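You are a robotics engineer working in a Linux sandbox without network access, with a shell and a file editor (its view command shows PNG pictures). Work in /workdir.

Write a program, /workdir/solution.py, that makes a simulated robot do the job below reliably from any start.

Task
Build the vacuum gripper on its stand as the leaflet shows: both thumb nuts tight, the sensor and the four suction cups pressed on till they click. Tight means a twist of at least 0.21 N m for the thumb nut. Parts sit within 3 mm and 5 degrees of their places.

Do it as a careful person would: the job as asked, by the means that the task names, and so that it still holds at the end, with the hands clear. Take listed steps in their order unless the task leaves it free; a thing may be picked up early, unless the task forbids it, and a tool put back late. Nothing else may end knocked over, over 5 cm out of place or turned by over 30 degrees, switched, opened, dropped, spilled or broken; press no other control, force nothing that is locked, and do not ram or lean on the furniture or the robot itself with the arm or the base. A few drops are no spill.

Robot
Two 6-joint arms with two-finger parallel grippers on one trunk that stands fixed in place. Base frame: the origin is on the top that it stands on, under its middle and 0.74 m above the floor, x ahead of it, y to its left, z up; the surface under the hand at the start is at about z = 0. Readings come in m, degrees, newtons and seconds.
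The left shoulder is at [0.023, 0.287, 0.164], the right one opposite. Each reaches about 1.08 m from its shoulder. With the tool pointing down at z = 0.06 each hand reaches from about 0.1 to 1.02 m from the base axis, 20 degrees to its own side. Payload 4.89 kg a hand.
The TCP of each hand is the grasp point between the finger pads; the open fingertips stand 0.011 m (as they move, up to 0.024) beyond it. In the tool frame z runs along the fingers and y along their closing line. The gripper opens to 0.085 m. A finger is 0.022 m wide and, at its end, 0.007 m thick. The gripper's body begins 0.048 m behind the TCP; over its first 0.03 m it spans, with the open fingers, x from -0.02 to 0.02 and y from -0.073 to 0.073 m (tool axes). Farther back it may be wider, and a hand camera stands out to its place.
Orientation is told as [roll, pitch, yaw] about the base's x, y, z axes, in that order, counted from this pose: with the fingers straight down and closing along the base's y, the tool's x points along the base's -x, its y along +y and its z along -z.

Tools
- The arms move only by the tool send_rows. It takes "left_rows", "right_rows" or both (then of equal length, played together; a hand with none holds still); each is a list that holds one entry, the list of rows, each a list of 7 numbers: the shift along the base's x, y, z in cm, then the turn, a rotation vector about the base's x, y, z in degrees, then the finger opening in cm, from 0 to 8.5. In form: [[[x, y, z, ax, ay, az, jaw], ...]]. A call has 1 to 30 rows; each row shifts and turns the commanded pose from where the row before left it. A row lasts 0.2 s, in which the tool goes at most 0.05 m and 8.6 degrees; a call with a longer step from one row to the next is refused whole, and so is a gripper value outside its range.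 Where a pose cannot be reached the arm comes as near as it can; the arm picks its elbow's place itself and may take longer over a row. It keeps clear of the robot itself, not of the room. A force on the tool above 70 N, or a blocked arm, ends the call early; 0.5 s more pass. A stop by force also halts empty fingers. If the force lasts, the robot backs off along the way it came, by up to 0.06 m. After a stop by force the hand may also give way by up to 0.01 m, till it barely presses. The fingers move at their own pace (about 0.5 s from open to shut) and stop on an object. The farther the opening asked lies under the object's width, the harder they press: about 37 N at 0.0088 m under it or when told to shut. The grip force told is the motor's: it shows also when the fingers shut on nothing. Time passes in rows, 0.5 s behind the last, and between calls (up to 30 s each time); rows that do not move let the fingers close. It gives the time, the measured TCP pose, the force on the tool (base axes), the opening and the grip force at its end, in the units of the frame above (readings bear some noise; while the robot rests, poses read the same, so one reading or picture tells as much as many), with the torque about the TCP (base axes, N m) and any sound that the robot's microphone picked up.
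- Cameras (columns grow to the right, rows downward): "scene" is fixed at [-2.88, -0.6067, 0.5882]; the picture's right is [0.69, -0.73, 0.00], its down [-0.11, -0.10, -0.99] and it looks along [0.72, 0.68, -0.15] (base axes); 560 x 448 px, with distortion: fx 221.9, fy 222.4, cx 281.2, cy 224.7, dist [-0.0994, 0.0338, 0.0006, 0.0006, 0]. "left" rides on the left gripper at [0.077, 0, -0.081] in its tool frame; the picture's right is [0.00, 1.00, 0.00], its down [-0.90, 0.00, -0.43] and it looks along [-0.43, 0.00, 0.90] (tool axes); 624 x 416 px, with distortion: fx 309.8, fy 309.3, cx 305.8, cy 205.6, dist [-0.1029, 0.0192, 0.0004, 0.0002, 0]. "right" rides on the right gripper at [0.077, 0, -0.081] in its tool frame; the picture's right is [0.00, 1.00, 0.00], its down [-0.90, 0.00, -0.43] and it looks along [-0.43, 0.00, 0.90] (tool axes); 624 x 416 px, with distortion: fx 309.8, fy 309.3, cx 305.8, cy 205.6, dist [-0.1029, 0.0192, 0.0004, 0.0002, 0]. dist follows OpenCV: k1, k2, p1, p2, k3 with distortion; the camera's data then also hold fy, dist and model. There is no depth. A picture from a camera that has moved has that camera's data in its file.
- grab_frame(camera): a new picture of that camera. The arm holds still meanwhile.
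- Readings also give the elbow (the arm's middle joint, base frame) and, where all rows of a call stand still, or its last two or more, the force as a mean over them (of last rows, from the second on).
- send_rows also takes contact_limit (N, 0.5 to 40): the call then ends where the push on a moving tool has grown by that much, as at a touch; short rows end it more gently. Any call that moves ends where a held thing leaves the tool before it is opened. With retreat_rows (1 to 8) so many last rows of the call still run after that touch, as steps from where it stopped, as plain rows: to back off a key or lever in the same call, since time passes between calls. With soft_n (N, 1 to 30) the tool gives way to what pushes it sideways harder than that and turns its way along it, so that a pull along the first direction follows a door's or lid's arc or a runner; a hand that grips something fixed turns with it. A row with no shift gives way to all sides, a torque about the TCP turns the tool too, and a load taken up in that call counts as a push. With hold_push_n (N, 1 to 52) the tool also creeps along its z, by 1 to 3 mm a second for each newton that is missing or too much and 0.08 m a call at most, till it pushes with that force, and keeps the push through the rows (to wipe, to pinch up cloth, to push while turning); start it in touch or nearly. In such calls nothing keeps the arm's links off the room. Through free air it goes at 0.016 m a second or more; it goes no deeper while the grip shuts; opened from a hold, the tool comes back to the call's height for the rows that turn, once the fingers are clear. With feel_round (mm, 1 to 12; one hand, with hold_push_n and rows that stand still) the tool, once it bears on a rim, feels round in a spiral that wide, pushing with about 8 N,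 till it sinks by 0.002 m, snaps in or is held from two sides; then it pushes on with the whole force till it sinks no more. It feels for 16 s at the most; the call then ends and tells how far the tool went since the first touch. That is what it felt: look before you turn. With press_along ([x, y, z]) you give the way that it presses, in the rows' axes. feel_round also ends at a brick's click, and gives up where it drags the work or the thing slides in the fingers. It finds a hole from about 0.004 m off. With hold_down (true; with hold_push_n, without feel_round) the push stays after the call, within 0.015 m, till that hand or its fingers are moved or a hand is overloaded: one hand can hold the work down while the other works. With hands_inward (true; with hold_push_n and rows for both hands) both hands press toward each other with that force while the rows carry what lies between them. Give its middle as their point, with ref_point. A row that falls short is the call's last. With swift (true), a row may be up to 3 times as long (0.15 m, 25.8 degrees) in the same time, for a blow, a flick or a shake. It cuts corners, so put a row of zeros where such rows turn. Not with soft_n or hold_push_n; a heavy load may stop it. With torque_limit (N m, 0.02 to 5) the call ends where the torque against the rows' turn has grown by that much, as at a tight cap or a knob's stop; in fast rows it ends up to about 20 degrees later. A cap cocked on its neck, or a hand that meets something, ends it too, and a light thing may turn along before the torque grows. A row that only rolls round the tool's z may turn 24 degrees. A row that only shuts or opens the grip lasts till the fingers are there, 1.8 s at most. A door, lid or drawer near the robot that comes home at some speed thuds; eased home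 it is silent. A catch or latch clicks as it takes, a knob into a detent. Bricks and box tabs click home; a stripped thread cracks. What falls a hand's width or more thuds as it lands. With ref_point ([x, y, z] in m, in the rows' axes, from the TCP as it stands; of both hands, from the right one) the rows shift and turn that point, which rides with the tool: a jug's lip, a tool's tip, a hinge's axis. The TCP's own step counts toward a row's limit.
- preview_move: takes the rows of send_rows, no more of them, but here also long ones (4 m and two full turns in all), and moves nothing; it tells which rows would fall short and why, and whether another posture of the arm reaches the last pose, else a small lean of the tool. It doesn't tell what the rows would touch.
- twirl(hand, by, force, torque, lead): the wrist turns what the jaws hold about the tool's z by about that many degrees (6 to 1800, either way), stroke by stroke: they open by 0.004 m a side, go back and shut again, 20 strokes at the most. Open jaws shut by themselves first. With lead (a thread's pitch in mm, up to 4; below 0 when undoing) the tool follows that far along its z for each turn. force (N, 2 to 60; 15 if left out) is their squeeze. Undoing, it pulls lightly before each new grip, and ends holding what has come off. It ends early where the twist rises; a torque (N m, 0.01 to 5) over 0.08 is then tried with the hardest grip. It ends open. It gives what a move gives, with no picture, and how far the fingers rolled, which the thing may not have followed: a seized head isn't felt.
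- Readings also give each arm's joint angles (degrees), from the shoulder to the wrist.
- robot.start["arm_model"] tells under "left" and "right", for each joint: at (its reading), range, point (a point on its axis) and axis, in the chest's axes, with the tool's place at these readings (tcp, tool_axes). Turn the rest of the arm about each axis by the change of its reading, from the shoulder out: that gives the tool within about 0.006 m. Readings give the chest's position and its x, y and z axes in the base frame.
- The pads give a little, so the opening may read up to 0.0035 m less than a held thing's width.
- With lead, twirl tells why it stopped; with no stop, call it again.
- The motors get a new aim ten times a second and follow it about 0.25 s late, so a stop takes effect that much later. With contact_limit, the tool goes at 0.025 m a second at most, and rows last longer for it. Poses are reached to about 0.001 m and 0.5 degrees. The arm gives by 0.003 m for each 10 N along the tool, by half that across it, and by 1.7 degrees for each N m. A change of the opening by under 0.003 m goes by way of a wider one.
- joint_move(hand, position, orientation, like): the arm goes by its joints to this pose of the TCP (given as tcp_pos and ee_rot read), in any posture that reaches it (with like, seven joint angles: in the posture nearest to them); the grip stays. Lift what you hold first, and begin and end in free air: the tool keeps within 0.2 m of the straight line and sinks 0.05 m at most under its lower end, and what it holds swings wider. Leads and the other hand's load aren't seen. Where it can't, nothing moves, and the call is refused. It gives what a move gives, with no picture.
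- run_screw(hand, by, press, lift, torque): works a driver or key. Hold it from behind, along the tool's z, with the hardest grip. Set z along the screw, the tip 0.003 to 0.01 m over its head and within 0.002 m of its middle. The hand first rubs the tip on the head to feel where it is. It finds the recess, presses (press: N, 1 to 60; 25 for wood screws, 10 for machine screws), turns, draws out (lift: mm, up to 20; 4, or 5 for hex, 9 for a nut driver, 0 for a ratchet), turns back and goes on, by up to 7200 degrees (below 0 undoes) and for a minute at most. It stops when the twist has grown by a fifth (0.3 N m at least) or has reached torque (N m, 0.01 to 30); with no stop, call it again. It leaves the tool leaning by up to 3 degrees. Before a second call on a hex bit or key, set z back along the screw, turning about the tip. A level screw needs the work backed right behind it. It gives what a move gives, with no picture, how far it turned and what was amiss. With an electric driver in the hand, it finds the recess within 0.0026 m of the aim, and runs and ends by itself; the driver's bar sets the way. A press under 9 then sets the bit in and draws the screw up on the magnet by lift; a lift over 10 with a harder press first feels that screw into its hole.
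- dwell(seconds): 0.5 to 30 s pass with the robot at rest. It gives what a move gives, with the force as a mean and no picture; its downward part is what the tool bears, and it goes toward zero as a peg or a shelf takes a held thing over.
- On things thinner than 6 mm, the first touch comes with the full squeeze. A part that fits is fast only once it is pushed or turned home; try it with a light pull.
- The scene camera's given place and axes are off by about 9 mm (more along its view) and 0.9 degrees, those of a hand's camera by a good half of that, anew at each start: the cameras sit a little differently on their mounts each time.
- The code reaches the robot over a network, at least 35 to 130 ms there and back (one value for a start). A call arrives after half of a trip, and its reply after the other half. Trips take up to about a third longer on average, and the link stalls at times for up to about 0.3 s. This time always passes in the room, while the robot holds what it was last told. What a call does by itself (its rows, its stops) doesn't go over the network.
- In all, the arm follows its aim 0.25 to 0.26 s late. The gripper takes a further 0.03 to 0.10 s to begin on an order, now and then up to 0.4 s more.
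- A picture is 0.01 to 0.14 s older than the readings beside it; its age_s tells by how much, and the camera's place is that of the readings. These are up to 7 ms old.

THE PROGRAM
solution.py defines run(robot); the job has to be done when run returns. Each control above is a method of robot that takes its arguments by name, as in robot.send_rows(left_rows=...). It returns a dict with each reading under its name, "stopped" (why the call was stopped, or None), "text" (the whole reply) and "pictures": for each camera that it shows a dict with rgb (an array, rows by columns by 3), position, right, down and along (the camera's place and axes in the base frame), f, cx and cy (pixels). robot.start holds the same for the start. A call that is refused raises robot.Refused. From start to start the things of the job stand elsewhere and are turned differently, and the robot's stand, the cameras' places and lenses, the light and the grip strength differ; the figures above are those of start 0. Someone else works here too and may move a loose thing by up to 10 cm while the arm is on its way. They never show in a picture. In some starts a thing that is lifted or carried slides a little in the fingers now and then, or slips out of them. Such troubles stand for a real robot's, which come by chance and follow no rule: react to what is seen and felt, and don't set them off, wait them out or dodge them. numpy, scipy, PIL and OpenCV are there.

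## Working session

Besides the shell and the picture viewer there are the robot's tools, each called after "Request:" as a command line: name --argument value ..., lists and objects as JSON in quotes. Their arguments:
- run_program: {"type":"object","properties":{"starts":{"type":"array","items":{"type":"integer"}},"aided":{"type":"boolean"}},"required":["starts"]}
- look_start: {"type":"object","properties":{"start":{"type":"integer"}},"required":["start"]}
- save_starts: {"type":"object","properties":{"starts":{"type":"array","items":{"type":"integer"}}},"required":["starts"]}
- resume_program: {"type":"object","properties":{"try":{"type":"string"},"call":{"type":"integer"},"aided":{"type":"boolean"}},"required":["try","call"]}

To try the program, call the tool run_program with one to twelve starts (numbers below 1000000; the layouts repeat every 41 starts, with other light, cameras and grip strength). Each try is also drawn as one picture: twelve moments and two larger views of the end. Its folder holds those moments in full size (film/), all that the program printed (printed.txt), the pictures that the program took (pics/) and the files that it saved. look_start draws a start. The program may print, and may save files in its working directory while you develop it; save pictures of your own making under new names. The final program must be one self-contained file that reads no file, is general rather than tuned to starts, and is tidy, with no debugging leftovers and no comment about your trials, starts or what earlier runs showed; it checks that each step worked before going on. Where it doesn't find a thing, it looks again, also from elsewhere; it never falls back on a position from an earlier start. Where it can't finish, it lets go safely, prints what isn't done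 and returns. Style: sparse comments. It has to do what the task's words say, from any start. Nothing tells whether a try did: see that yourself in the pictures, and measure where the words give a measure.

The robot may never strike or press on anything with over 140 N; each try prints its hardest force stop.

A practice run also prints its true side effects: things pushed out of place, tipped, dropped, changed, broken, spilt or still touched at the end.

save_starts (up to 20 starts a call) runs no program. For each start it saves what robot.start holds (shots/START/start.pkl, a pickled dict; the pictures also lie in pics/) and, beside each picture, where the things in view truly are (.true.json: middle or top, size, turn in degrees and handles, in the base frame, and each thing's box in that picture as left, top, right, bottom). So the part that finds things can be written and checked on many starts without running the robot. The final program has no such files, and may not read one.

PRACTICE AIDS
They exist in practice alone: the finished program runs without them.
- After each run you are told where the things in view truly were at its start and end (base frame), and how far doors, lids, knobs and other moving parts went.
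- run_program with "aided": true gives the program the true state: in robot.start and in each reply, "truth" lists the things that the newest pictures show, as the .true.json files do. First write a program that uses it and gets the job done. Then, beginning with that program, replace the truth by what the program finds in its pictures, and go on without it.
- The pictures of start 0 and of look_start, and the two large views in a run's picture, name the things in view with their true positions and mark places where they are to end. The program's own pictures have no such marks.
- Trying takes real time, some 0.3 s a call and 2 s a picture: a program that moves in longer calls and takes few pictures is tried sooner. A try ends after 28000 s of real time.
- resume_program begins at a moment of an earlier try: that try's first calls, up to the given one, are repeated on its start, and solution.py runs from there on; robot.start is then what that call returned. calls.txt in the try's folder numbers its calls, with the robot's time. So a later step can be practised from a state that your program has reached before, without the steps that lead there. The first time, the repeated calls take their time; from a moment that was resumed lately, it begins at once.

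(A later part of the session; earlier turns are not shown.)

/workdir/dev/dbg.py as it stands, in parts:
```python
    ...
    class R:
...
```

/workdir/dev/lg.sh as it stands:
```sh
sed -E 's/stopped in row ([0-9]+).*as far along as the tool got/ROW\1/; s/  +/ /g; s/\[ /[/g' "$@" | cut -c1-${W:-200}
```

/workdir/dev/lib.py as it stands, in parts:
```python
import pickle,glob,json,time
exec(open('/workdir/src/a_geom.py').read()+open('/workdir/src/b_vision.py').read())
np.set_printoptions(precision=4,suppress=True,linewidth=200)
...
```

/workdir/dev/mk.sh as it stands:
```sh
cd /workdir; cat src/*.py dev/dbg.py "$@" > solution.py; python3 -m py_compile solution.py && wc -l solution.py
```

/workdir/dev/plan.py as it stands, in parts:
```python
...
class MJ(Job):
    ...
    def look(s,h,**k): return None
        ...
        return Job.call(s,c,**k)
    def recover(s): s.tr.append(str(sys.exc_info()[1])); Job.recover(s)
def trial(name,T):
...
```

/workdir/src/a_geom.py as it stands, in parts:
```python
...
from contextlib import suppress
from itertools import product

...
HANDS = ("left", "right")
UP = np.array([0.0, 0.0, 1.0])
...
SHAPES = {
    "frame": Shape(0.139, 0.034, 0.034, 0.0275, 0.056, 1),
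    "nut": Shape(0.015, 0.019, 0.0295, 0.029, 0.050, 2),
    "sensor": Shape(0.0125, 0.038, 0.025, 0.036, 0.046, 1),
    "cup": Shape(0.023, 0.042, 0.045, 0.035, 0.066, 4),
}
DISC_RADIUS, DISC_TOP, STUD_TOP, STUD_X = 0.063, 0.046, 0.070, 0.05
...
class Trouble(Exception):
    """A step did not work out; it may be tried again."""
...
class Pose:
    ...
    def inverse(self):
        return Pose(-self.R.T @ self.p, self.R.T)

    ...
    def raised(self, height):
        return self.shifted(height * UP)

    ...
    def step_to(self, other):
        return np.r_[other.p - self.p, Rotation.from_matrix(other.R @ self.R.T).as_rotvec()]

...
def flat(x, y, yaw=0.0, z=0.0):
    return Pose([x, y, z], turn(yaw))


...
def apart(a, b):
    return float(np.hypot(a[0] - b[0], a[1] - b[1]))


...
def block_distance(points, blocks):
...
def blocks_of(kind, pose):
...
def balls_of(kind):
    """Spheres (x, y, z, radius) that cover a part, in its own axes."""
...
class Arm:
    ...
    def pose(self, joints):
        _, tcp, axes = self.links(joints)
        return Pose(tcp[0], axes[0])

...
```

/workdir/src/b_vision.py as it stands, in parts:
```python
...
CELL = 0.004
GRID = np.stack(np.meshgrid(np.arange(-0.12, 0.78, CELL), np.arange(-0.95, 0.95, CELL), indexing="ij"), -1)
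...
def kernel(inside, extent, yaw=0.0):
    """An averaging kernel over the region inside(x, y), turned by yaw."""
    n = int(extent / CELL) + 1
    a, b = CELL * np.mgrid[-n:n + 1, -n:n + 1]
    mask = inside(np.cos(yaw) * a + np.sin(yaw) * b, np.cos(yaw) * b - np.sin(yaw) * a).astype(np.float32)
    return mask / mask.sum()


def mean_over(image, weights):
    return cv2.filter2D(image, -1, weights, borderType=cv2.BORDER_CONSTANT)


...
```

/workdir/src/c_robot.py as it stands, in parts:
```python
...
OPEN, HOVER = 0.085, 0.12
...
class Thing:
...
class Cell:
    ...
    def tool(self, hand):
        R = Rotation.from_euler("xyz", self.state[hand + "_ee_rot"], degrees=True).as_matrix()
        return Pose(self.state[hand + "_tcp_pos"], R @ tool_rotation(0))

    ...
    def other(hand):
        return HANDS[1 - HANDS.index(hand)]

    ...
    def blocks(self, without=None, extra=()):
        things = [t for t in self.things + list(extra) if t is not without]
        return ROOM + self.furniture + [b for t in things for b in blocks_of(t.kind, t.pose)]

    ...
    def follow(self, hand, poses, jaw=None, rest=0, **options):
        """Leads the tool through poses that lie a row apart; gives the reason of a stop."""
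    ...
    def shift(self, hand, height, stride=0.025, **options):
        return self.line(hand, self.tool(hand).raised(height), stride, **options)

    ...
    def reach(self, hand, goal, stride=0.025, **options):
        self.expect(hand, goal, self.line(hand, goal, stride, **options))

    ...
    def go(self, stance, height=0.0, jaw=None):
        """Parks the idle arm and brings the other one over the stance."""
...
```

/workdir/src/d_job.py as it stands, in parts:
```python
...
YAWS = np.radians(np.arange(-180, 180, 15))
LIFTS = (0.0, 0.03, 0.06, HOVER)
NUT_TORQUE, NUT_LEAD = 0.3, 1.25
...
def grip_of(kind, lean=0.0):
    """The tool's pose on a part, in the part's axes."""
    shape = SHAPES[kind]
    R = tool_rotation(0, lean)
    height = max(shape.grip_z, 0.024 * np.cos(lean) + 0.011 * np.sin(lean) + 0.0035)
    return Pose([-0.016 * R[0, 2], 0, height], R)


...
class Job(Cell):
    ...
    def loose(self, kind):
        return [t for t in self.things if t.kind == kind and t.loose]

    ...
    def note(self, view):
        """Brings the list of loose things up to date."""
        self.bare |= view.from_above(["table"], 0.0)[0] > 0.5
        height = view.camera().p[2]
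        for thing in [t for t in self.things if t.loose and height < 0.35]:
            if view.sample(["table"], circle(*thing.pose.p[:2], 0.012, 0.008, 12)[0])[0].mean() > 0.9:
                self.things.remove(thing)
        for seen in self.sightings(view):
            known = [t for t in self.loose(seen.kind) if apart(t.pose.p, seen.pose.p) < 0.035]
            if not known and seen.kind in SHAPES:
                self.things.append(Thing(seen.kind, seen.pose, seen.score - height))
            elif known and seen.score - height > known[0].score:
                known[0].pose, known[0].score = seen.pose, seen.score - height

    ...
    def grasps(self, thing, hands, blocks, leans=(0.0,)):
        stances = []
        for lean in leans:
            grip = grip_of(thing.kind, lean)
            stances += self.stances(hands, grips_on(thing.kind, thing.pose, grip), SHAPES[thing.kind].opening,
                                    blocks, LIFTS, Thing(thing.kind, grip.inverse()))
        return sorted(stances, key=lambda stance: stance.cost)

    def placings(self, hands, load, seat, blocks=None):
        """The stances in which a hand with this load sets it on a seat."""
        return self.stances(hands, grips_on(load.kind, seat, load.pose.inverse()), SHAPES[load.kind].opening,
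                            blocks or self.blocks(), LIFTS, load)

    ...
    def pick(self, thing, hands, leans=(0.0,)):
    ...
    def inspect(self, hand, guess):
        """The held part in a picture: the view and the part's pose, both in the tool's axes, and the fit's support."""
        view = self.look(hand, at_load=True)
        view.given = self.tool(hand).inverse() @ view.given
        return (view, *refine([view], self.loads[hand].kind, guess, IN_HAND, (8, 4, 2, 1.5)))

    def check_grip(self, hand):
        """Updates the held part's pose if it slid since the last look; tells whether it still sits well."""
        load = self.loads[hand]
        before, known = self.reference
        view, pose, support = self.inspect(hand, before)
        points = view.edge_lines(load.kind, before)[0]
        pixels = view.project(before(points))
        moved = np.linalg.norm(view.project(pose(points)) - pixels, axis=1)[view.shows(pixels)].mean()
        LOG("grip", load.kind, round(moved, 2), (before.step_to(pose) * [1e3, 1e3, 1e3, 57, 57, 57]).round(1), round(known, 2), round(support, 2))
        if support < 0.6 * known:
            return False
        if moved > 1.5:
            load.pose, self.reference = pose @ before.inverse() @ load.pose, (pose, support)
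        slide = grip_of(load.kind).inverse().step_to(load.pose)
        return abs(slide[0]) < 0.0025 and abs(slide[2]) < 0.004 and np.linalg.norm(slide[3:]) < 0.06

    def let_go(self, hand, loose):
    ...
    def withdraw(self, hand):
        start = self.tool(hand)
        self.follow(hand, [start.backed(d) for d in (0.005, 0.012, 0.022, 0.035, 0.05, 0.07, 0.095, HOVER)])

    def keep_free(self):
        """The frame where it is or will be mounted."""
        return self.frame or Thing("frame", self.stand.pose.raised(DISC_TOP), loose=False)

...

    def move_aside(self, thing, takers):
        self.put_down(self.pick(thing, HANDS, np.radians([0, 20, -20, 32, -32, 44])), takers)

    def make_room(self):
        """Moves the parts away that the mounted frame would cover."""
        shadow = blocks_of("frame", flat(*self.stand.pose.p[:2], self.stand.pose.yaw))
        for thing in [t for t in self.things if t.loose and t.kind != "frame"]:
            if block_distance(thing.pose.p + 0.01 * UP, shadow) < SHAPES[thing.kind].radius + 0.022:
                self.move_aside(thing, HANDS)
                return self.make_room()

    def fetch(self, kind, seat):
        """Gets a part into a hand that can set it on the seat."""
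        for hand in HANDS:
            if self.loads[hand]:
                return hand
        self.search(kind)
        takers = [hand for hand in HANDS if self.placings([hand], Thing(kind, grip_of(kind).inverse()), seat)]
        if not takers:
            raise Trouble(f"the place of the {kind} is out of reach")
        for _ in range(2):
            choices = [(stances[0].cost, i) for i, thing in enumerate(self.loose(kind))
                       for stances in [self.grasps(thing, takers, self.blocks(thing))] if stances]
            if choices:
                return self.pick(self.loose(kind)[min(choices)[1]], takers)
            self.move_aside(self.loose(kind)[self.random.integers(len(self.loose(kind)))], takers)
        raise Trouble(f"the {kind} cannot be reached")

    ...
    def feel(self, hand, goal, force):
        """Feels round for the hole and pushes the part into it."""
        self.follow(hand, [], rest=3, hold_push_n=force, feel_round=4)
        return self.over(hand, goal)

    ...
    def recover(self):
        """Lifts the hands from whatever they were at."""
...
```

Request:
run_program --starts '[0,1,2,3]' --aided true

```text
start 0: the program ran to its end; ended at 423 s after 236 calls; force stops 0; side effects: none; picture: runs/020_start0/film.png
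truly, at the start (base frame, m): gripper frame middle [0.353, 0.29, 0.017], turned 106.0 degrees; carton sensor middle [0.447, -0.182, 0.019], turned 107.0 degrees; suction cup middle [0.442, -0.288, 0.021], turned -164.0 degrees; suction cup middle [0.417, 0.077, 0.021], turned -119.0 degrees; leaflet middle [0.59, 0.177, 0.133], turned -90.0 degrees; parts bin middle [0.625, -0.31, 0.038], turned -92.0 degrees; parts bin middle [0.625, -0.45, 0.038], turned -87.0 degrees
truly, at the end (base frame, m): gripper frame middle [0.36, 0.551, 0.017], turned -90.0 degrees; leaflet middle [0.59, 0.177, 0.133], turned -90.0 degrees
Trying again: the frame had to be gripped anew.
Trying again: the frame had to be gripped anew.
Trying again: the frame had to be gripped anew.
Trying again: the frame had to be gripped anew.
Trying again: the frame had to be gripped anew.
Stopped: the frame had to be gripped anew. Not done: the frame, thumb nut 1, thumb nut 2, the sensor, suction cup 1, suction cup 2, suction cup 3, suction cup 4, the last look.

start 1: the program ran to its end; ended at 205 s after 142 calls; force stops 0; side effects: vg frame is still touched; picture: runs/020_start1/film.png
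truly, at the start (base frame, m): gripper frame middle [0.338, 0.276, 0.017], turned 87.0 degrees; carton sensor middle [0.304, -0.132, 0.019], turned 99.0 degrees; suction cup middle [0.055, -0.219, 0.021], turned 132.0 degrees; suction cup middle [0.292, -0.464, 0.021], turned -139.0 degrees; suction cup middle [0.181, -0.047, 0.021], turned -113.0 degrees; suction cup middle [0.424, -0.163, 0.021], turned -82.0 degrees; leaflet middle [0.63, 0.125, 0.133], turned -83.0 degrees; sensor rest middle [0.4, -0.26, 0.007], turned -90.0 degrees; parts bin middle [0.675, -0.46, 0.038], turned -92.0 degrees; parts bin middle [0.675, -0.6, 0.038], turned -87.0 degrees
truly, at the end (base frame, m): gripper frame middle [0.295, 0.001, 0.16], turned 90.0 degrees; suction cup middle [0.055, -0.219, 0.021], turned 132.0 degrees; suction cup middle [0.292, -0.464, 0.021], turned -139.0 degrees; suction cup middle [0.181, -0.047, 0.021], turned -113.0 degrees; suction cup middle [0.424, -0.163, 0.021], turned -82.0 degrees; sensor rest middle [0.4, -0.26, 0.007], turned -90.0 degrees; leaflet middle [0.63, 0.125, 0.133], turned -83.0 degrees
Trying again: no free spot for the frame.
Trying again: no free spot for the frame.
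Trying again: no free spot for the frame.
Trying again: no free spot for the frame.
Trying again: no free spot for the frame.
Stopped: no free spot for the frame. Not done: the frame, thumb nut 1, thumb nut 2, the sensor, suction cup 1, suction cup 2, suction cup 3, suction cup 4, the last look.
Trying again: no free spot for the frame.
Trying again: no free spot for the frame.
Trying again: no free spot for the frame.
Trying again: no free spot for the frame.
Trying again: no free spot for the frame.

start 2: the program ran to its end; ended at 218 s after 142 calls; force stops 0; side effects: vg frame is still touched; picture: runs/020_start2/film.png
truly, at the start (base frame, m): gripper frame middle [0.287, 0.45, 0.017], turned 51.0 degrees; thumb nut middle [0.38, -0.253, 0.01], turned -38.0 degrees; carton sensor middle [0.455, -0.044, 0.019], turned -1.0 degrees; suction cup middle [0.276, -0.079, 0.021], turned -109.0 degrees; suction cup middle [0.481, -0.104, 0.021], turned -68.0 degrees; suction cup middle [0.441, 0.105, 0.021], turned -23.0 degrees; suction cup middle [0.173, -0.285, 0.021], turned -48.0 degrees; leaflet middle [0.591, 0.17, 0.133], turned -89.0 degrees; sensor rest middle [0.4, -0.16, 0.007], turned -90.0 degrees; parts bin middle [0.675, -0.36, 0.038], turned -92.0 degrees
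truly, at the end (base frame, m): gripper frame middle [0.295, 0.101, 0.151], turned -90.0 degrees; thumb nut middle [0.38, -0.253, 0.01], turned -38.0 degrees; carton sensor middle [0.455, -0.044, 0.019], turned -1.0 degrees; suction cup middle [0.481, -0.104, 0.021], turned -68.0 degrees; suction cup middle [0.441, 0.105, 0.021], turned -23.0 degrees; suction cup middle [0.173, -0.285, 0.021], turned -48.0 degrees; leaflet middle [0.591, 0.17, 0.133], turned -89.0 degrees; sensor rest middle [0.4, -0.16, 0.007], turned -90.0 degrees
Trying again: no free spot for the frame.
Trying again: no free spot for the frame.
Trying again: no free spot for the frame.
Trying again: no free spot for the frame.
Trying again: no free spot for the frame.
Stopped: no free spot for the frame. Not done: the frame, thumb nut 1, thumb nut 2, the sensor, suction cup 1, suction cup 2, suction cup 3, suction cup 4, the last look.
Trying again: no free spot for the frame.
Trying again: no free spot for the frame.
Trying again: no free spot for the frame.
Trying again: no free spot for the frame.
Trying again: no free spot for the frame.

start 3: the program ran to its end; ended at 394 s after 239 calls; force stops 0; side effects: none; picture: runs/020_start3/film.png
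truly, at the start (base frame, m): gripper frame middle [0.279, 0.289, 0.017], turned 8.0 degrees; carton sensor middle [0.353, -0.144, 0.019], turned 149.0 degrees; suction cup middle [0.347, -0.41, 0.021], turned 138.0 degrees; leaflet middle [0.553, 0.113, 0.133], turned -90.0 degrees; parts bin middle [0.625, -0.46, 0.038], turned -92.0 degrees; parts bin middle [0.625, -0.6, 0.038], turned -87.0 degrees; sensor rest middle [0.35, -0.26, 0.007], turned -90.0 degrees
truly, at the end (base frame, m): gripper frame middle [0.246, 0.0, 0.063], turned 90.0 degrees; thumb nut middle [0.424, -0.181, 0.01], turned 166.0 degrees; thumb nut middle [0.233, -0.181, 0.01], turned 75.0 degrees; carton sensor middle [0.353, -0.144, 0.019], turned 149.0 degrees; suction cup middle [0.165, -0.28, 0.021], turned -101.0 degrees; suction cup middle [0.088, -0.047, 0.021], turned 162.0 degrees; suction cup middle [0.347, -0.41, 0.021], turned 138.0 degrees; sensor rest middle [0.35, -0.26, 0.007], turned -90.0 degrees; leaflet middle [0.553, 0.113, 0.133], turned -90.0 degrees; parts bin middle [0.625, -0.46, 0.038], turned -92.0 degrees
Trying again: the nut had to be gripped anew.
Trying again: the nut had to be gripped anew.
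Trying again: the nut had to be gripped anew.
Trying again: the nut had to be gripped anew.
Trying again: the nut had to be gripped anew.
Stopped: the nut had to be gripped anew. Not done: thumb nut 1, thumb nut 2, the sensor, suction cup 1, suction cup 2, suction cup 3, suction cup 4, the last look.
```

```bash
cd /workdir; for s in 0 1 2 3; do echo "== $s"; W=150 sh dev/lg.sh runs/020_start$s/log.txt | grep -v measure | head -24; done; cat /tmp/p1.txt | cut -c1-220
```

```text
== 0
[0] STEP finding the stand and the parts 0.0 []
[35] calibrated right 6 [0.2452 0.1508 0. ] 89.97188272394875 0.9187969162101846 [0.0039 0.0029 0.0006 -0.0005 0.0054 -0.0009]
[56] calibrated left 6 [0.2452 0.1502 0. ] 89.97780797556581 0.8778698224852071 [0.0019 0.0009 0.0038 0.0129 -0.0014 -0.001 ]
[56] STEP the frame 104.2 [('f', 35, 29), ('c', 19, 1), ('c', 34, 3), ('c', 42, 8), ('n', 8, -2), ('c', 44, -29), ('n', 27, -31), ('s', 45, -18)]
[64] picked cup right 0.0453 [0.0008 0. 0.0352]
[80] picked cup left 0.045 [0.0003 0. 0.0362]
[95] picked frame left 0.0344 [-0.0003 0. 0.0273]
[100] grip frame 0.88 [-0. 0.3 0.3 0. -0.1 -0. ] 0.44 0.42
[107] TROUBLE the frame had to be gripped anew
[119] picked frame left 0.0342 [0.0007 0. 0.0274]
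[124] grip frame 2.04 [0.6 -0.3 0.1 0. -0.4 0. ] 0.49 0.39
[131] TROUBLE the frame had to be gripped anew
[143] picked frame left 0.0338 [0.0003 0. 0.026 ]
[148] grip frame 1.79 [0.6 0.1 -0. 0. -0.1 0. ] 0.48 0.49
[155] TROUBLE the frame had to be gripped anew
[167] picked frame left 0.034 [-0.0018 0. 0.0265]
[172] grip frame 1.55 [0.5 -0.2 0.1 -0. 0. -0. ] 0.5 0.48
[179] TROUBLE the frame had to be gripped anew
[191] picked frame left 0.034 [0.0009 0. 0.0284]
[196] grip frame 1.56 [0.5 0. 0.2 -0. -0.1 0. ] 0.5 0.45
[203] TROUBLE the frame had to be gripped anew
[215] picked frame left 0.0342 [0.0011 0. 0.0272]
[220] grip frame 1.46 [0.3 0. 0.5 -0. -0.1 0. ] 0.48 0.49
[227] TROUBLE the frame had to be gripped anew
== 1
[0] STEP finding the stand and the parts 0.0 []
[34] calibrated right 6 [0.2944 0.0007 0. ] 90.04516216840359 0.9268019049363495 [-0.0032 -0.0017 -0.003 0.0025 0.003 -0.0046]
[53] calibrated left 6 [0.295 0.0003 0. ] 89.8814101554693 0.8491299606467213 [-0.0041 0.0064 0.0045 -0.0073 -0.0049 -0.0011]
[53] STEP the frame 88.1 [('f', 34, 27), ('c', 18, -4), ('c', 5, -22), ('s', 30, -13), ('n', 20, -21), ('n', 20, -36), ('c', 42, -16), ('c', 29, -46)]
[61] picked sensor right 0.025 [0.0008 0. 0.0362]
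[77] picked frame left 0.0339 [-0.0002 0. 0.027 ]
[82] grip frame 0.17 [-0.1 0. 0.2 -0. -0.2 -0. ] 0.39 0.38
[83] TROUBLE no free spot for the frame
[89] grip frame 0.81 [0. 0.3 0.1 -0. -0.1 -0. ] 0.39 0.37
[90] TROUBLE no free spot for the frame
[96] grip frame 0.53 [0.1 0.1 0.1 -0. -0.1 -0. ] 0.39 0.38
[97] TROUBLE no free spot for the frame
[103] grip frame 0.67 [-0. 0.2 -0. -0. -0.1 0. ] 0.39 0.38
[104] TROUBLE no free spot for the frame
[110] grip frame 0.8 [-0. 0.3 -0.1 -0. -0.1 -0. ] 0.39 0.37
[111] TROUBLE no free spot for the frame
[117] grip frame 0.97 [0.1 0.3 0. -0. -0.2 0. ] 0.39 0.37
[118] TROUBLE no free spot for the frame
[121] TROUBLE no free spot for the frame
[124] TROUBLE no free spot for the frame
[127] TROUBLE no free spot for the frame
[130] TROUBLE no free spot for the frame
[133] TROUBLE no free spot for the frame
[136] TROUBLE no free spot for the frame
== 2
[0] STEP finding the stand and the parts 0.0 []
[35] calibrated right 6 [0.2956 0.1004 0. ] 89.93632756251394 0.8998999599839936 [0.0042 -0.0019 -0.0046 -0.0097 -0.003 0.0042]
[56] calibrated left 6 [0.2952 0.1003 0. ] 89.94910263410794 0.858 [-0.0013 0.0012 -0.0034 -0.0022 -0.0088 -0.0037]
[56] STEP the frame 100.0 [('f', 29, 45), ('c', 28, -8), ('c', 44, 10), ('c', 48, -10), ('s', 46, -4), ('n', 19, 2), ('c', 17, -29), ('n', 38, -25)]
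[64] picked nut right 0.0299 [0.0007 0. 0.0291]
[80] picked frame left 0.0343 [-0.0085 0. 0.0306]
[82] TROUBLE no free spot for the frame
[89] grip frame 2.24 [0.7 0.3 0.8 -0. 0.2 -0. ] 0.61 0.61
[90] TROUBLE no free spot for the frame
[96] grip frame 0.63 [-0.3 -0. -0.2 -0. 0. 0. ] 0.61 0.61
[97] TROUBLE no free spot for the frame
[103] grip frame 0.19 [0.1 0. -0.3 0. -0.1 0. ] 0.61 0.61
[104] TROUBLE no free spot for the frame
[110] grip frame 0.92 [-0.2 0.3 -0.4 0. -0. -0. ] 0.61 0.59
[111] TROUBLE no free spot for the frame
[117] grip frame 0.64 [-0.1 0.1 -0.3 0. -0.1 -0. ] 0.61 0.59
[118] TROUBLE no free spot for the frame
[121] TROUBLE no free spot for the frame
[124] TROUBLE no free spot for the frame
[127] TROUBLE no free spot for the frame
[130] TROUBLE no free spot for the frame
[133] TROUBLE no free spot for the frame
[136] TROUBLE no free spot for the frame
== 3
[0] STEP finding the stand and the parts 0.0 []
[34] calibrated right 6 [0.2452 0.0002 0. ] 89.98097086074338 0.9036783826860162 [-0.005 0.0017 0.0005 0.0047 -0.0002 0.0057]
[53] calibrated left 6 [0.2455 -0. 0. ] 90.09972418962082 0.8650326797385621 [0.0036 -0.0016 0.009 0.0055 0.0022 0.0136]
[53] STEP the frame 91.2 [('f', 28, 29), ('c', 9, -5), ('n', 37, -2), ('c', 16, -28), ('s', 35, -14), ('n', 18, -14), ('c', 26, -52), ('c', 35, -41)]
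[61] picked nut right 0.0289 [-0.0004 0. 0.0297]
[77] picked frame right 0.0343 [0.0006 0. 0.0279]
[82] grip frame 0.47 [-0. 0.1 -0.1 -0. 0. -0. ] 0.53 0.53
[89] over [0.4 -0.7 0.1 -0.1 -0.2 0. ] [-0.2, -0.4, -3.6] ROW30 ['']
[91] STEP thumb nut 1 173.2 [('c', 9, -5), ('n', 37, -2), ('c', 16, -28), ('s', 35, -14), ('c', 26, -52), ('c', 35, -41), ('n', 23, -18)]
[98] picked nut right 0.0289 [0.0024 0. 0.0302]
[103] grip nut 0.94 [-0.6 -0.3 0.3 0. -0.5 0. ] 0.94 0.96
[110] TROUBLE the nut had to be gripped anew
[122] picked nut right 0.0303 [0. 0. 0.0282]
[127] grip nut 0.4 [-0.4 0.2 0.3 -0. -0.4 0. ] 0.88 0.96
[134] TROUBLE the nut had to be gripped anew
[146] picked nut right 0.029 [0.0008 0. 0.0285]
[151] grip nut 0.79 [0.4 -0.1 -0. -0. -0. -0. ] 0.87 0.94
[158] TROUBLE the nut had to be gripped anew
[170] picked nut right 0.03 [-0.0008 0. 0.0306]
[175] grip nut 0.36 [0.2 0. -0.1 -0. 0. -0. ] 0.94 0.94
[182] TROUBLE the nut had to be gripped anew
[194] picked nut right 0.029 [-0.0001 0. 0.0285]
[199] grip nut 1.0 [-0.5 -0.2 0.2 0. -0.1 0. ] 0.88 0.92
[206] TROUBLE the nut had to be gripped anew
  stand [ 0.295 -0.15 ] 100 ok picks 10 rows 1119 cpu 10 ['None']
  stand [ 0.295 -0.1  ] 101 ok picks 10 rows 1249 cpu 9 ['None']
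  stand [0.295 0.05 ] 102 ok picks 9 rows 1110 cpu 10 ['None']
  stand [ 0.295 -0.05 ] 103 ok picks 11 rows 1161 cpu 13 ['None']
  stand [0.295 0.15 ] 104 ok picks 8 rows 1016 cpu 9 ['None']
  stand [ 0.245 -0.1  ] 105 ok picks 11 rows 1265 cpu 12 ['None']
  stand [ 0.295 -0.05 ] 106 ok picks 10 rows 1023 cpu 12 ['None']
  stand [ 0.295 -0.   ] 107 ok picks 9 rows 970 cpu 12 ['None']
  stand [0.295 0.15 ] 108 ok picks 8 rows 1181 cpu 8 ['None']
  stand [0.295 0.15 ] 109 ok picks 8 rows 1009 cpu 8 ['None']
  stand [ 0.295 -0.05 ] 110 ok picks 8 rows 925 cpu 9 ['None']
  stand [ 0.295 -0.15 ] 111 ok picks 9 rows 1182 cpu 10 ['None']
  stand [0.295 0.05 ] 112 ok picks 8 rows 1076 cpu 8 ['None']
  stand [ 0.245 -0.1  ] 113 ok picks 9 rows 1199 cpu 10 ['None']
  stand [0.295 0.2  ] 114 ok picks 9 rows 1032 cpu 10 ['None', 'right 5 views']
  stand [ 0.295 -0.15 ] 115 ok picks 10 rows 1165 cpu 10 ['None']
  stand [ 0.295 -0.05 ] 116 ok picks 9 rows 1041 cpu 9 ['None']
  stand [0.295 0.2  ] 117 ok picks 11 rows 1240 cpu 15 ['None', 'right 5 views']
  stand [0.295 0.05 ] 118 ok picks 8 rows 1021 cpu 13 ['None']
  stand [0.295 0.15 ] 119 ok picks 9 rows 1172 cpu 11 ['None']
  stand [ 0.245 -0.1  ] 120 ok picks 10 rows 1146 cpu 11 ['None']
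  stand [ 0.295 -0.05 ] 121 ok picks 9 rows 1038 cpu 9 ['None']
  stand [ 0.245 -0.   ] 122 ok picks 9 rows 1125 cpu 12 ['None']
  stand [0.295 0.15 ] Trying again: no free spot for the frame.
123 ok picks 8 rows 1093 cpu 9 ['None', 'no free spot for the frame']
  stand [0.295 0.1  ] 124 ok picks 9 rows 1078 cpu 9 ['None']
  stand [ 0.295 -0.1  ] 125 ok picks 9 rows 1110 cpu 8 ['None']
  stand [0.245 0.1  ] Trying again: no free spot for the frame.
126 ok picks 9 rows 938 cpu 11 ['None', 'no free spot for the frame']
  stand [ 0.295 -0.2  ] 127 ok picks 9 rows 1200 cpu 8 ['None']
  stand [ 0.295 -0.   ] 128 ok picks 9 rows 1046 cpu 9 ['None']
  stand [ 0.245 -0.1  ] 129 ok picks 12 rows 1338 cpu 15 ['None']
  stand [0.295 0.2  ] 130 ok picks 9 rows 1002 cpu 10 ['None', 'right 5 views']
  stand [ 0.295 -0.2  ] 131 ok picks 9 rows 1201 cpu 8 ['None']
  stand [ 0.295 -0.05 ] 132 ok picks 9 rows 1063 cpu 9 ['None']
  stand [ 0.295 -0.2  ] 133 ok picks 12 rows 1337 cpu 13 ['None']
  stand [ 0.295 -0.05 ] 134 ok picks 8 rows 862 cpu 8 ['None']
  stand [0.295 0.05 ] 135 ok picks 10 rows 1161 cpu 13 ['None']
  stand [0.295 0.1  ] 136 ok picks 9 rows 1043 cpu 11 ['None']
  stand [ 0.295 -0.15 ] 137 ok picks 9 rows 1188 cpu 8 ['None']
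  stand [ 0.295 -0.15 ] 138 ok picks 10 rows 1120 cpu 10 ['None']
  stand [ 0.295 -0.   ] 139 ok picks 9 rows 1182 cpu 12 ['None']
  stand [0.295 0.2  ] 140 ok picks 9 rows 962 cpu 10 ['None', 'right 5 views']
  stand [ 0.295 -0.15 ] 141 ok picks 10 rows 1280 cpu 10 ['None']
  stand [0.295 0.15 ] 142 ok picks 8 rows 1050 cpu 8 ['None']
  stand [ 0.295 -0.15 ] 143 ok picks 8 rows 834 cpu 7 ['None']
  stand [ 0.295 -0.15 ] 144 ok picks 10 rows 1263 cpu 11 ['None']
  stand [0.295 0.1  ] 145 ok picks 9 rows 1189 cpu 12 ['None']
  stand [ 0.295 -0.   ] 146 ok picks 8 rows 950 cpu 9 ['None']
  stand [0.245 0.15 ] 147 ok picks 9 rows 1177 cpu 9 ['None']
  stand [ 0.295 -0.15 ] 148 ok picks 10 rows 1155 cpu 10 ['None']
  stand [ 0.295 -0.1  ] 149 ok picks 10 rows 1166 cpu 10 ['None']
  stand [0.295 0.05 ] 150 ok picks 9 rows 1091 cpu 9 ['None']
```

```bash
cd /workdir && python3 - <<'E'
p='src/d_job.py'; s=open(p).read()
s=s.replace("view.given = self.tool(hand).inverse() @ view.given","view.given = self.cameras[hand]")
s=s.replace('''        if moved > 1.5:
            load.pose, self.reference = pose @ before.inverse() @ load.pose, (pose, support)
        slide = grip_of(load.kind).inverse().step_to(load.pose)
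        return abs(slide[0]) < 0.0025 and abs(slide[2]) < 0.004 and np.linalg.norm(slide[3:]) < 0.06
''','''        if moved > 2:
            load.pose, self.reference = pose @ before.inverse() @ load.pose, (pose, support)
        across, _, along = load.pose.p - SHAPES[load.kind].grip_z * UP
        return load.kind == "frame" or abs(across) < 0.003 and abs(along) < 0.004 and abs(load.pose.R[0, 2]) < 0.06
''')
a=s.index('    def keep_free('); b=s.index('    def move_aside(')
s=s[:a]+'''    def shadow(self):
        """The part of the table that the mounted frame covers."""
        return Thing("frame", flat(*self.stand.pose.p[:2], self.stand.pose.yaw))

    def free_seats(self, kind, near):
        """Poses on the bare table with room for the fingers, the nearest first."""
        large = kind == "frame"
        balls = balls_of(kind)
        spots = GRID[::8, ::8].reshape(-1, 2)
        spots = spots[(spots[:, 0] > 0.17) & (spots[:, 0] < 0.6) & (abs(spots[:, 1]) < 0.62)]
        seats = [flat(*spot, yaw) for spot in spots for yaw in (np.arange(0, np.pi, np.pi / 6) if large else [0])
                 if min(apart(spot, arm.base) for arm in self.arms.values()) > 0.29]
        points = np.array([seat(balls[:, :3]) for seat in seats])
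        room = block_distance(points, self.blocks(extra=[] if large else [self.shadow()])[1:]) - balls[:, 3]
        bare = mean_over(self.bare.astype(np.float32), kernel(lambda x, y: np.hypot(x, y) < 0.04, 0.04))
        bare = map_coordinates(bare, np.moveaxis((points[..., :2] - GRID[0, 0]) / CELL, -1, 0), order=0)
        free = (room.min(1) > (0.02 if large else 0.043)) & (bare.min(1) > 0.95)
        return sorted(compress(seats, free), key=lambda seat: apart(seat.p, near))

    def put_down(self, hand, takers=HANDS):
        """Sets the held part on a free spot of the table from which one of the takers can have it."""
        load = self.loads[hand]
        mounted = [Thing("frame", self.stand.pose.raised(DISC_TOP))] * (load.kind != "frame")
        for seat in self.free_seats(load.kind, self.tool(hand).p)[:150]:
            stances = self.placings([hand], load, seat)
            if stances and self.grasps(Thing(load.kind, seat), takers, self.blocks(extra=mounted)):
                self.go(stances[0], HOVER)
                self.note(self.look(hand))
                if any(apart(other.p, seat.p) < CELL for other in self.free_seats(load.kind, seat.p)):
                    break
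        else:
            raise Trouble(f"no free spot for the {load.kind}")
        self.reach(hand, stances[0].pose.raised(0.04))
        self.shift(hand, -0.046, 0.002, contact_limit=4)
        self.let_go(hand, loose=True)
        self.withdraw(hand)

'''+s[b:]
s=s.replace('''        shadow = blocks_of("frame", flat(*self.stand.pose.p[:2], self.stand.pose.yaw))
''','''        shadow = blocks_of("frame", self.shadow().pose)
''')
s=s.replace('''    def move_aside(self, thing, takers):
        self.put_down(self.pick(thing, HANDS, np.radians([0, 20, -20, 32, -32, 44])), takers)
''','''    def move_aside(self, thing, takers):
        self.put_down(self.pick(thing, HANDS, LEANS), takers)
''')
s=s.replace("LIFTS = (0.0,","LEANS = np.radians([0, 20, -20, 32, -32, 44])\nLIFTS = (0.0,")
s=s.replace('''            self.move_aside(self.loose(kind)[self.random.integers(len(self.loose(kind)))], takers)
''','''            hand = self.pick(self.loose(kind)[self.random.integers(len(self.loose(kind)))], HANDS, LEANS)
            if kind == "frame" and self.placings([hand], self.loads[hand], seat):
                return hand
            self.put_down(hand, takers)
''')
s=s.replace('''        self.things.remove(thing)
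        self.loads[hand] = Thing(thing.kind, held)
''','''        self.things.remove(thing)
        self.bare |= block_distance(np.dstack([GRID, 0 * self.bare]), blocks_of(thing.kind, thing.pose)) < 0.02
        self.loads[hand] = Thing(thing.kind, held)
''')
s=s.replace("self.follow(hand, [], rest=3, hold_push_n=force, feel_round=4)","self.follow(hand, [], rest=3, hold_push_n=force, feel_round=4, press_along=[0, 0, -1])")
open(p,'w').write(s)
p='src/a_geom.py'; s=open(p).read()
s=s.replace("from itertools import product","from itertools import compress, product")
open(p,'w').write(s)
s=open('dev/plan.py').read()
s=s.replace("def recover(s): s.tr.append(str(sys.exc_info()[1])); Job.recover(s)","def recover(s): s.tr+=[str(sys.exc_info()[1])]*bool(sys.exc_info()[1]); Job.recover(s)")
open('dev/plan.py','w').write(s)
E
sh dev/mk.sh; python3 dev/plan.py 0 2 123 126
```

```text
1351 solution.py
0 ok picks 11 rows 1282 cpu 16 []
2 ok picks 9 rows 1141 cpu 10 []
  stand [0.295 0.15 ] 123 ok picks 8 rows 1079 cpu 9 []
  stand [0.245 0.1  ] 126 ok picks 9 rows 925 cpu 11 []
```

Request:
run_program --starts '[0,1,2,3]' --aided true

```text
start 0: the program ran to its end; ended at 746 s after 255 calls; force stops 0; side effects: none; picture: runs/021_start0/film.png
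truly, at the start (base frame, m): gripper frame middle [0.353, 0.29, 0.017], turned 106.0 degrees; carton sensor middle [0.447, -0.182, 0.019], turned 107.0 degrees; suction cup middle [0.442, -0.288, 0.021], turned -164.0 degrees; suction cup middle [0.417, 0.077, 0.021], turned -119.0 degrees; leaflet middle [0.59, 0.177, 0.133], turned -90.0 degrees; parts bin middle [0.625, -0.31, 0.038], turned -92.0 degrees; parts bin middle [0.625, -0.45, 0.038], turned -87.0 degrees
truly, at the end (base frame, m): gripper frame middle [0.245, 0.15, 0.063], turned 90.0 degrees; thumb nut middle [0.245, 0.2, 0.071], turned -138.0 degrees; thumb nut middle [0.245, 0.1, 0.071], turned -53.0 degrees; carton sensor middle [0.398, 0.171, 0.013], turned -103.0 degrees; suction cup middle [0.39, -0.02, 0.021], turned -96.0 degrees; suction cup middle [0.417, 0.077, 0.021], turned -119.0 degrees; suction cup middle [0.199, -0.054, 0.021], turned -45.0 degrees; leaflet middle [0.59, 0.177, 0.133], turned -90.0 degrees; sensor rest middle [0.35, -0.11, 0.007], turned -90.0 degrees
Trying again: the sensor had to be gripped anew.
Trying again: the sensor had to be gripped anew.
Trying again: the sensor does not look as it should.
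Trying again: the sensor does not look as it should.
Trying again: the sensor does not look as it should.
Stopped: the sensor does not look as it should. Not done: the sensor, suction cup 1, suction cup 2, suction cup 3, suction cup 4, the last look.

start 1: the program ran to its end; ended at 692 s after 227 calls; force stops 0; side effects: none; picture: runs/021_start1/film.png
truly, at the start (base frame, m): gripper frame middle [0.338, 0.276, 0.017], turned 87.0 degrees; carton sensor middle [0.304, -0.132, 0.019], turned 99.0 degrees; suction cup middle [0.055, -0.219, 0.021], turned 132.0 degrees; suction cup middle [0.292, -0.464, 0.021], turned -139.0 degrees; suction cup middle [0.181, -0.047, 0.021], turned -113.0 degrees; suction cup middle [0.424, -0.163, 0.021], turned -82.0 degrees; leaflet middle [0.63, 0.125, 0.133], turned -83.0 degrees; sensor rest middle [0.4, -0.26, 0.007], turned -90.0 degrees; parts bin middle [0.675, -0.46, 0.038], turned -92.0 degrees; parts bin middle [0.675, -0.6, 0.038], turned -87.0 degrees
truly, at the end (base frame, m): gripper frame middle [0.295, 0.0, 0.063], turned 90.0 degrees; thumb nut middle [0.295, -0.05, 0.071], turned 140.0 degrees; thumb nut middle [0.295, 0.05, 0.071], turned 37.0 degrees; carton sensor middle [0.368, -0.028, 0.013], turned 116.0 degrees; suction cup middle [0.055, -0.219, 0.021], turned 132.0 degrees; suction cup middle [0.292, -0.464, 0.021], turned -139.0 degrees; suction cup middle [0.181, -0.047, 0.021], turned -113.0 degrees; suction cup middle [0.424, -0.163, 0.021], turned -82.0 degrees; sensor rest middle [0.4, -0.26, 0.007], turned -90.0 degrees; leaflet middle [0.63, 0.125, 0.133], turned -83.0 degrees
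Trying again: the nut does not look as it should.
Trying again: the sensor had to be gripped anew.
Trying again: the sensor is no longer where it was.
Trying again: the sensor does not look as it should.
Trying again: the sensor does not look as it should.
Trying again: the sensor cannot be reached.
Stopped: the sensor cannot be reached. Not done: the sensor, suction cup 1, suction cup 2, suction cup 3, suction cup 4, the last look.

start 2: the program ran to its end; ended at 722 s after 237 calls; force stops 0; side effects: none; picture: runs/021_start2/film.png
truly, at the start (base frame, m): gripper frame middle [0.287, 0.45, 0.017], turned 51.0 degrees; thumb nut middle [0.38, -0.253, 0.01], turned -38.0 degrees; carton sensor middle [0.455, -0.044, 0.019], turned -1.0 degrees; suction cup middle [0.276, -0.079, 0.021], turned -109.0 degrees; suction cup middle [0.481, -0.104, 0.021], turned -68.0 degrees; suction cup middle [0.441, 0.105, 0.021], turned -23.0 degrees; suction cup middle [0.173, -0.285, 0.021], turned -48.0 degrees; leaflet middle [0.591, 0.17, 0.133], turned -89.0 degrees; sensor rest middle [0.4, -0.16, 0.007], turned -90.0 degrees; parts bin middle [0.675, -0.36, 0.038], turned -92.0 degrees
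truly, at the end (base frame, m): gripper frame middle [0.295, 0.101, 0.063], turned -90.0 degrees; thumb nut middle [0.295, 0.15, 0.071], turned 154.0 degrees; thumb nut middle [0.295, 0.05, 0.071], turned 25.0 degrees; carton sensor middle [0.32, 0.246, 0.013], turned -11.0 degrees; suction cup middle [0.481, -0.104, 0.021], turned -68.0 degrees; suction cup middle [0.441, 0.105, 0.021], turned -23.0 degrees; suction cup middle [0.173, -0.285, 0.021], turned -48.0 degrees; leaflet middle [0.591, 0.17, 0.133], turned -89.0 degrees; sensor rest middle [0.4, -0.16, 0.007], turned -90.0 degrees
Trying again: the sensor slipped out of the fingers.
Trying again: the sensor does not look as it should.
Trying again: the sensor does not look as it should.
Trying again: the sensor does not look as it should.
Trying again: the sensor does not look as it should.
Stopped: the sensor does not look as it should. Not done: the sensor, suction cup 1, suction cup 2, suction cup 3, suction cup 4, the last look.

start 3: the program ran to its end; ended at 887 s after 319 calls; force stops 0; side effects: none; picture: runs/021_start3/film.png
truly, at the start (base frame, m): gripper frame middle [0.279, 0.289, 0.017], turned 8.0 degrees; carton sensor middle [0.353, -0.144, 0.019], turned 149.0 degrees; suction cup middle [0.347, -0.41, 0.021], turned 138.0 degrees; leaflet middle [0.553, 0.113, 0.133], turned -90.0 degrees; parts bin middle [0.625, -0.46, 0.038], turned -92.0 degrees; parts bin middle [0.625, -0.6, 0.038], turned -87.0 degrees; sensor rest middle [0.35, -0.26, 0.007], turned -90.0 degrees
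truly, at the end (base frame, m): gripper frame middle [0.246, 0.0, 0.063], turned 90.0 degrees; thumb nut middle [0.245, -0.05, 0.071], turned -66.0 degrees; thumb nut middle [0.245, 0.05, 0.071], turned 64.0 degrees; carton sensor middle [0.246, 0.0, 0.081], turned -151.0 degrees; suction cup middle [0.297, -0.105, 0.089], turned -40.0 degrees; suction cup middle [0.193, -0.105, 0.089], turned 162.0 degrees; suction cup middle [0.298, 0.105, 0.089], turned -148.0 degrees; suction cup middle [0.194, 0.105, 0.089], turned -52.0 degrees; leaflet middle [0.553, 0.113, 0.133], turned -90.0 degrees; sensor rest middle [0.35, -0.26, 0.007], turned -90.0 degrees
Trying again: the nut does not look as it should.
Trying again: the cup had to be gripped anew.
The vacuum gripper is built.
```

```bash
cd /workdir; for s in 0; do echo "== $s"; W=150 sh dev/lg.sh runs/021_start$s/log.txt | grep -v -e measure -e calibrated; done
```

```text
== 0
[0] STEP finding the stand and the parts 0.0 []
[56] STEP the frame 104.0 [('f', 35, 29), ('c', 19, 1), ('c', 34, 2), ('c', 42, 8), ('n', 8, -2), ('c', 44, -29), ('n', 27, -31), ('s', 45, -18)]
[64] picked cup right 0.0452 [0.0005 0. 0.0341]
[80] picked cup left 0.0447 [0.0012 0. 0.0354]
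[95] picked frame left 0.034 [-0.0001 0. 0.0284]
[100] grip frame 0.14 [-0. -0. 0.1 0. -0.1 -0. ] 0.34 0.35
[102] over [-0.6 -0.9 0.4 0.1 0. 0.1] [0.0, -0.5, -4.2] ROW30 ['']
[104] STEP thumb nut 1 202.2 [('c', 42, 8), ('n', 8, -2), ('c', 44, -29), ('n', 27, -31), ('s', 45, -18), ('c', 20, -6), ('c', 39, -2)]
[112] picked nut left 0.03 [0.0004 0. 0.0295]
[117] grip nut 0.2 [-1.5 -0. 1.4 -0. -1. 0. ] 0.98 1.0
[119] over [0. -0.3 7.7 -0. 0.1 -0.1] [-0.6, -0.6, -0.4] ROW6 ['']
[120] over [-0.1 -0.8 7.5 1.1 -0. -0.6] [0.0, 0.3, 0.7] stopped in row 3 (left hand): it sank and bears again, or is held from two sides; the commande
[121] twirl None 1000.0
[121] over [-0.1 -0.4 4.2 0.6 0.8 -100.6] [0.2, 0.2, -0.6] None ['']
[122] twirl None 900.0
[122] over [-1.1 -0.1 1.5 1. 0.4 -100.6] [-0.7, 0.7, 0.1] None ['']
[123] twirl the twist at the wrist rose to the torque asked for 285.0
[123] over [-0.1 -0.1 1. 0.6 0. 21.1] [0.5, 0.2, 0.2] the twist at the wrist rose to the torque asked for ['']
[124] STEP thumb nut 2 393.3 [('c', 42, 8), ('n', 8, -2), ('c', 44, -29), ('s', 45, -18), ('c', 20, -6), ('c', 39, -2)]
[131] picked nut left 0.0294 [-0.0082 0. 0.0296]
[146] picked nut left 0.0299 [-0.0001 0. 0.0277]
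[151] grip nut 0.43 [-1.1 -0. 1.1 0. 0.2 0. ] 0.88 0.96
[158] over [-0.2 -0.6 6.6 0.2 -0. 0. ] [-1.3, -0.9, -2.9] ROW4 ['']
[159] over [-0.2 -0.6 6. 0.5 -0.1 -0.6] [-0.3, 0.3, 0.0] stopped in row 3 (left hand): it sank and bears again, or is held from two sides; the command
[160] twirl None 980.0
[160] over [0.2 -0.9 1.8 0.3 -1.1 -80.5] [-0.1, 0.2, -0.2] None ['']
[161] twirl None 1080.0
[161] over [-0.5 -0.9 -1.5 0.3 -0.8 -80.4] [-0.2, 0.1, 0.3] None ['']
[162] twirl the twist at the wrist rose to the torque asked for 110.0
[162] over [-0.4 -1. -1.8 -0.2 -0.3 27.6] [-0.8, 0.7, -0.5] the twist at the wrist rose to the torque asked for ['']
[163] STEP the sensor 608.0 [('c', 42, 8), ('c', 44, -29), ('s', 45, -18), ('c', 20, -5), ('c', 39, -2)]
[169] frame [-0.0001 -0.0009 0. 0. 0. 0.0061] 0.794060654527559
[178] picked sensor right 0.0251 [-0.0009 0. 0.0351]
[183] grip sensor 5.52 [0. 1.1 0. -0. 0.6 -0. ] 0.21 0.14
[186] grip sensor 6.6 [6.7 0.3 -6.2 0. -1.3 0. ] 0.14 0.19
[193] TROUBLE the sensor had to be gripped anew
[207] picked sensor left 0.0246 [-0.0009 0. 0.0356]
[212] grip sensor 6.1 [-34.2 -0.2 26.6 -0. -18.6 -0. ] 0.25 0.56
[219] TROUBLE the sensor had to be gripped anew
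[225] TROUBLE the sensor does not look as it should
[232] TROUBLE the sensor does not look as it should
[239] TROUBLE the sensor does not look as it should
[246] TROUBLE the sensor does not look as it should
```

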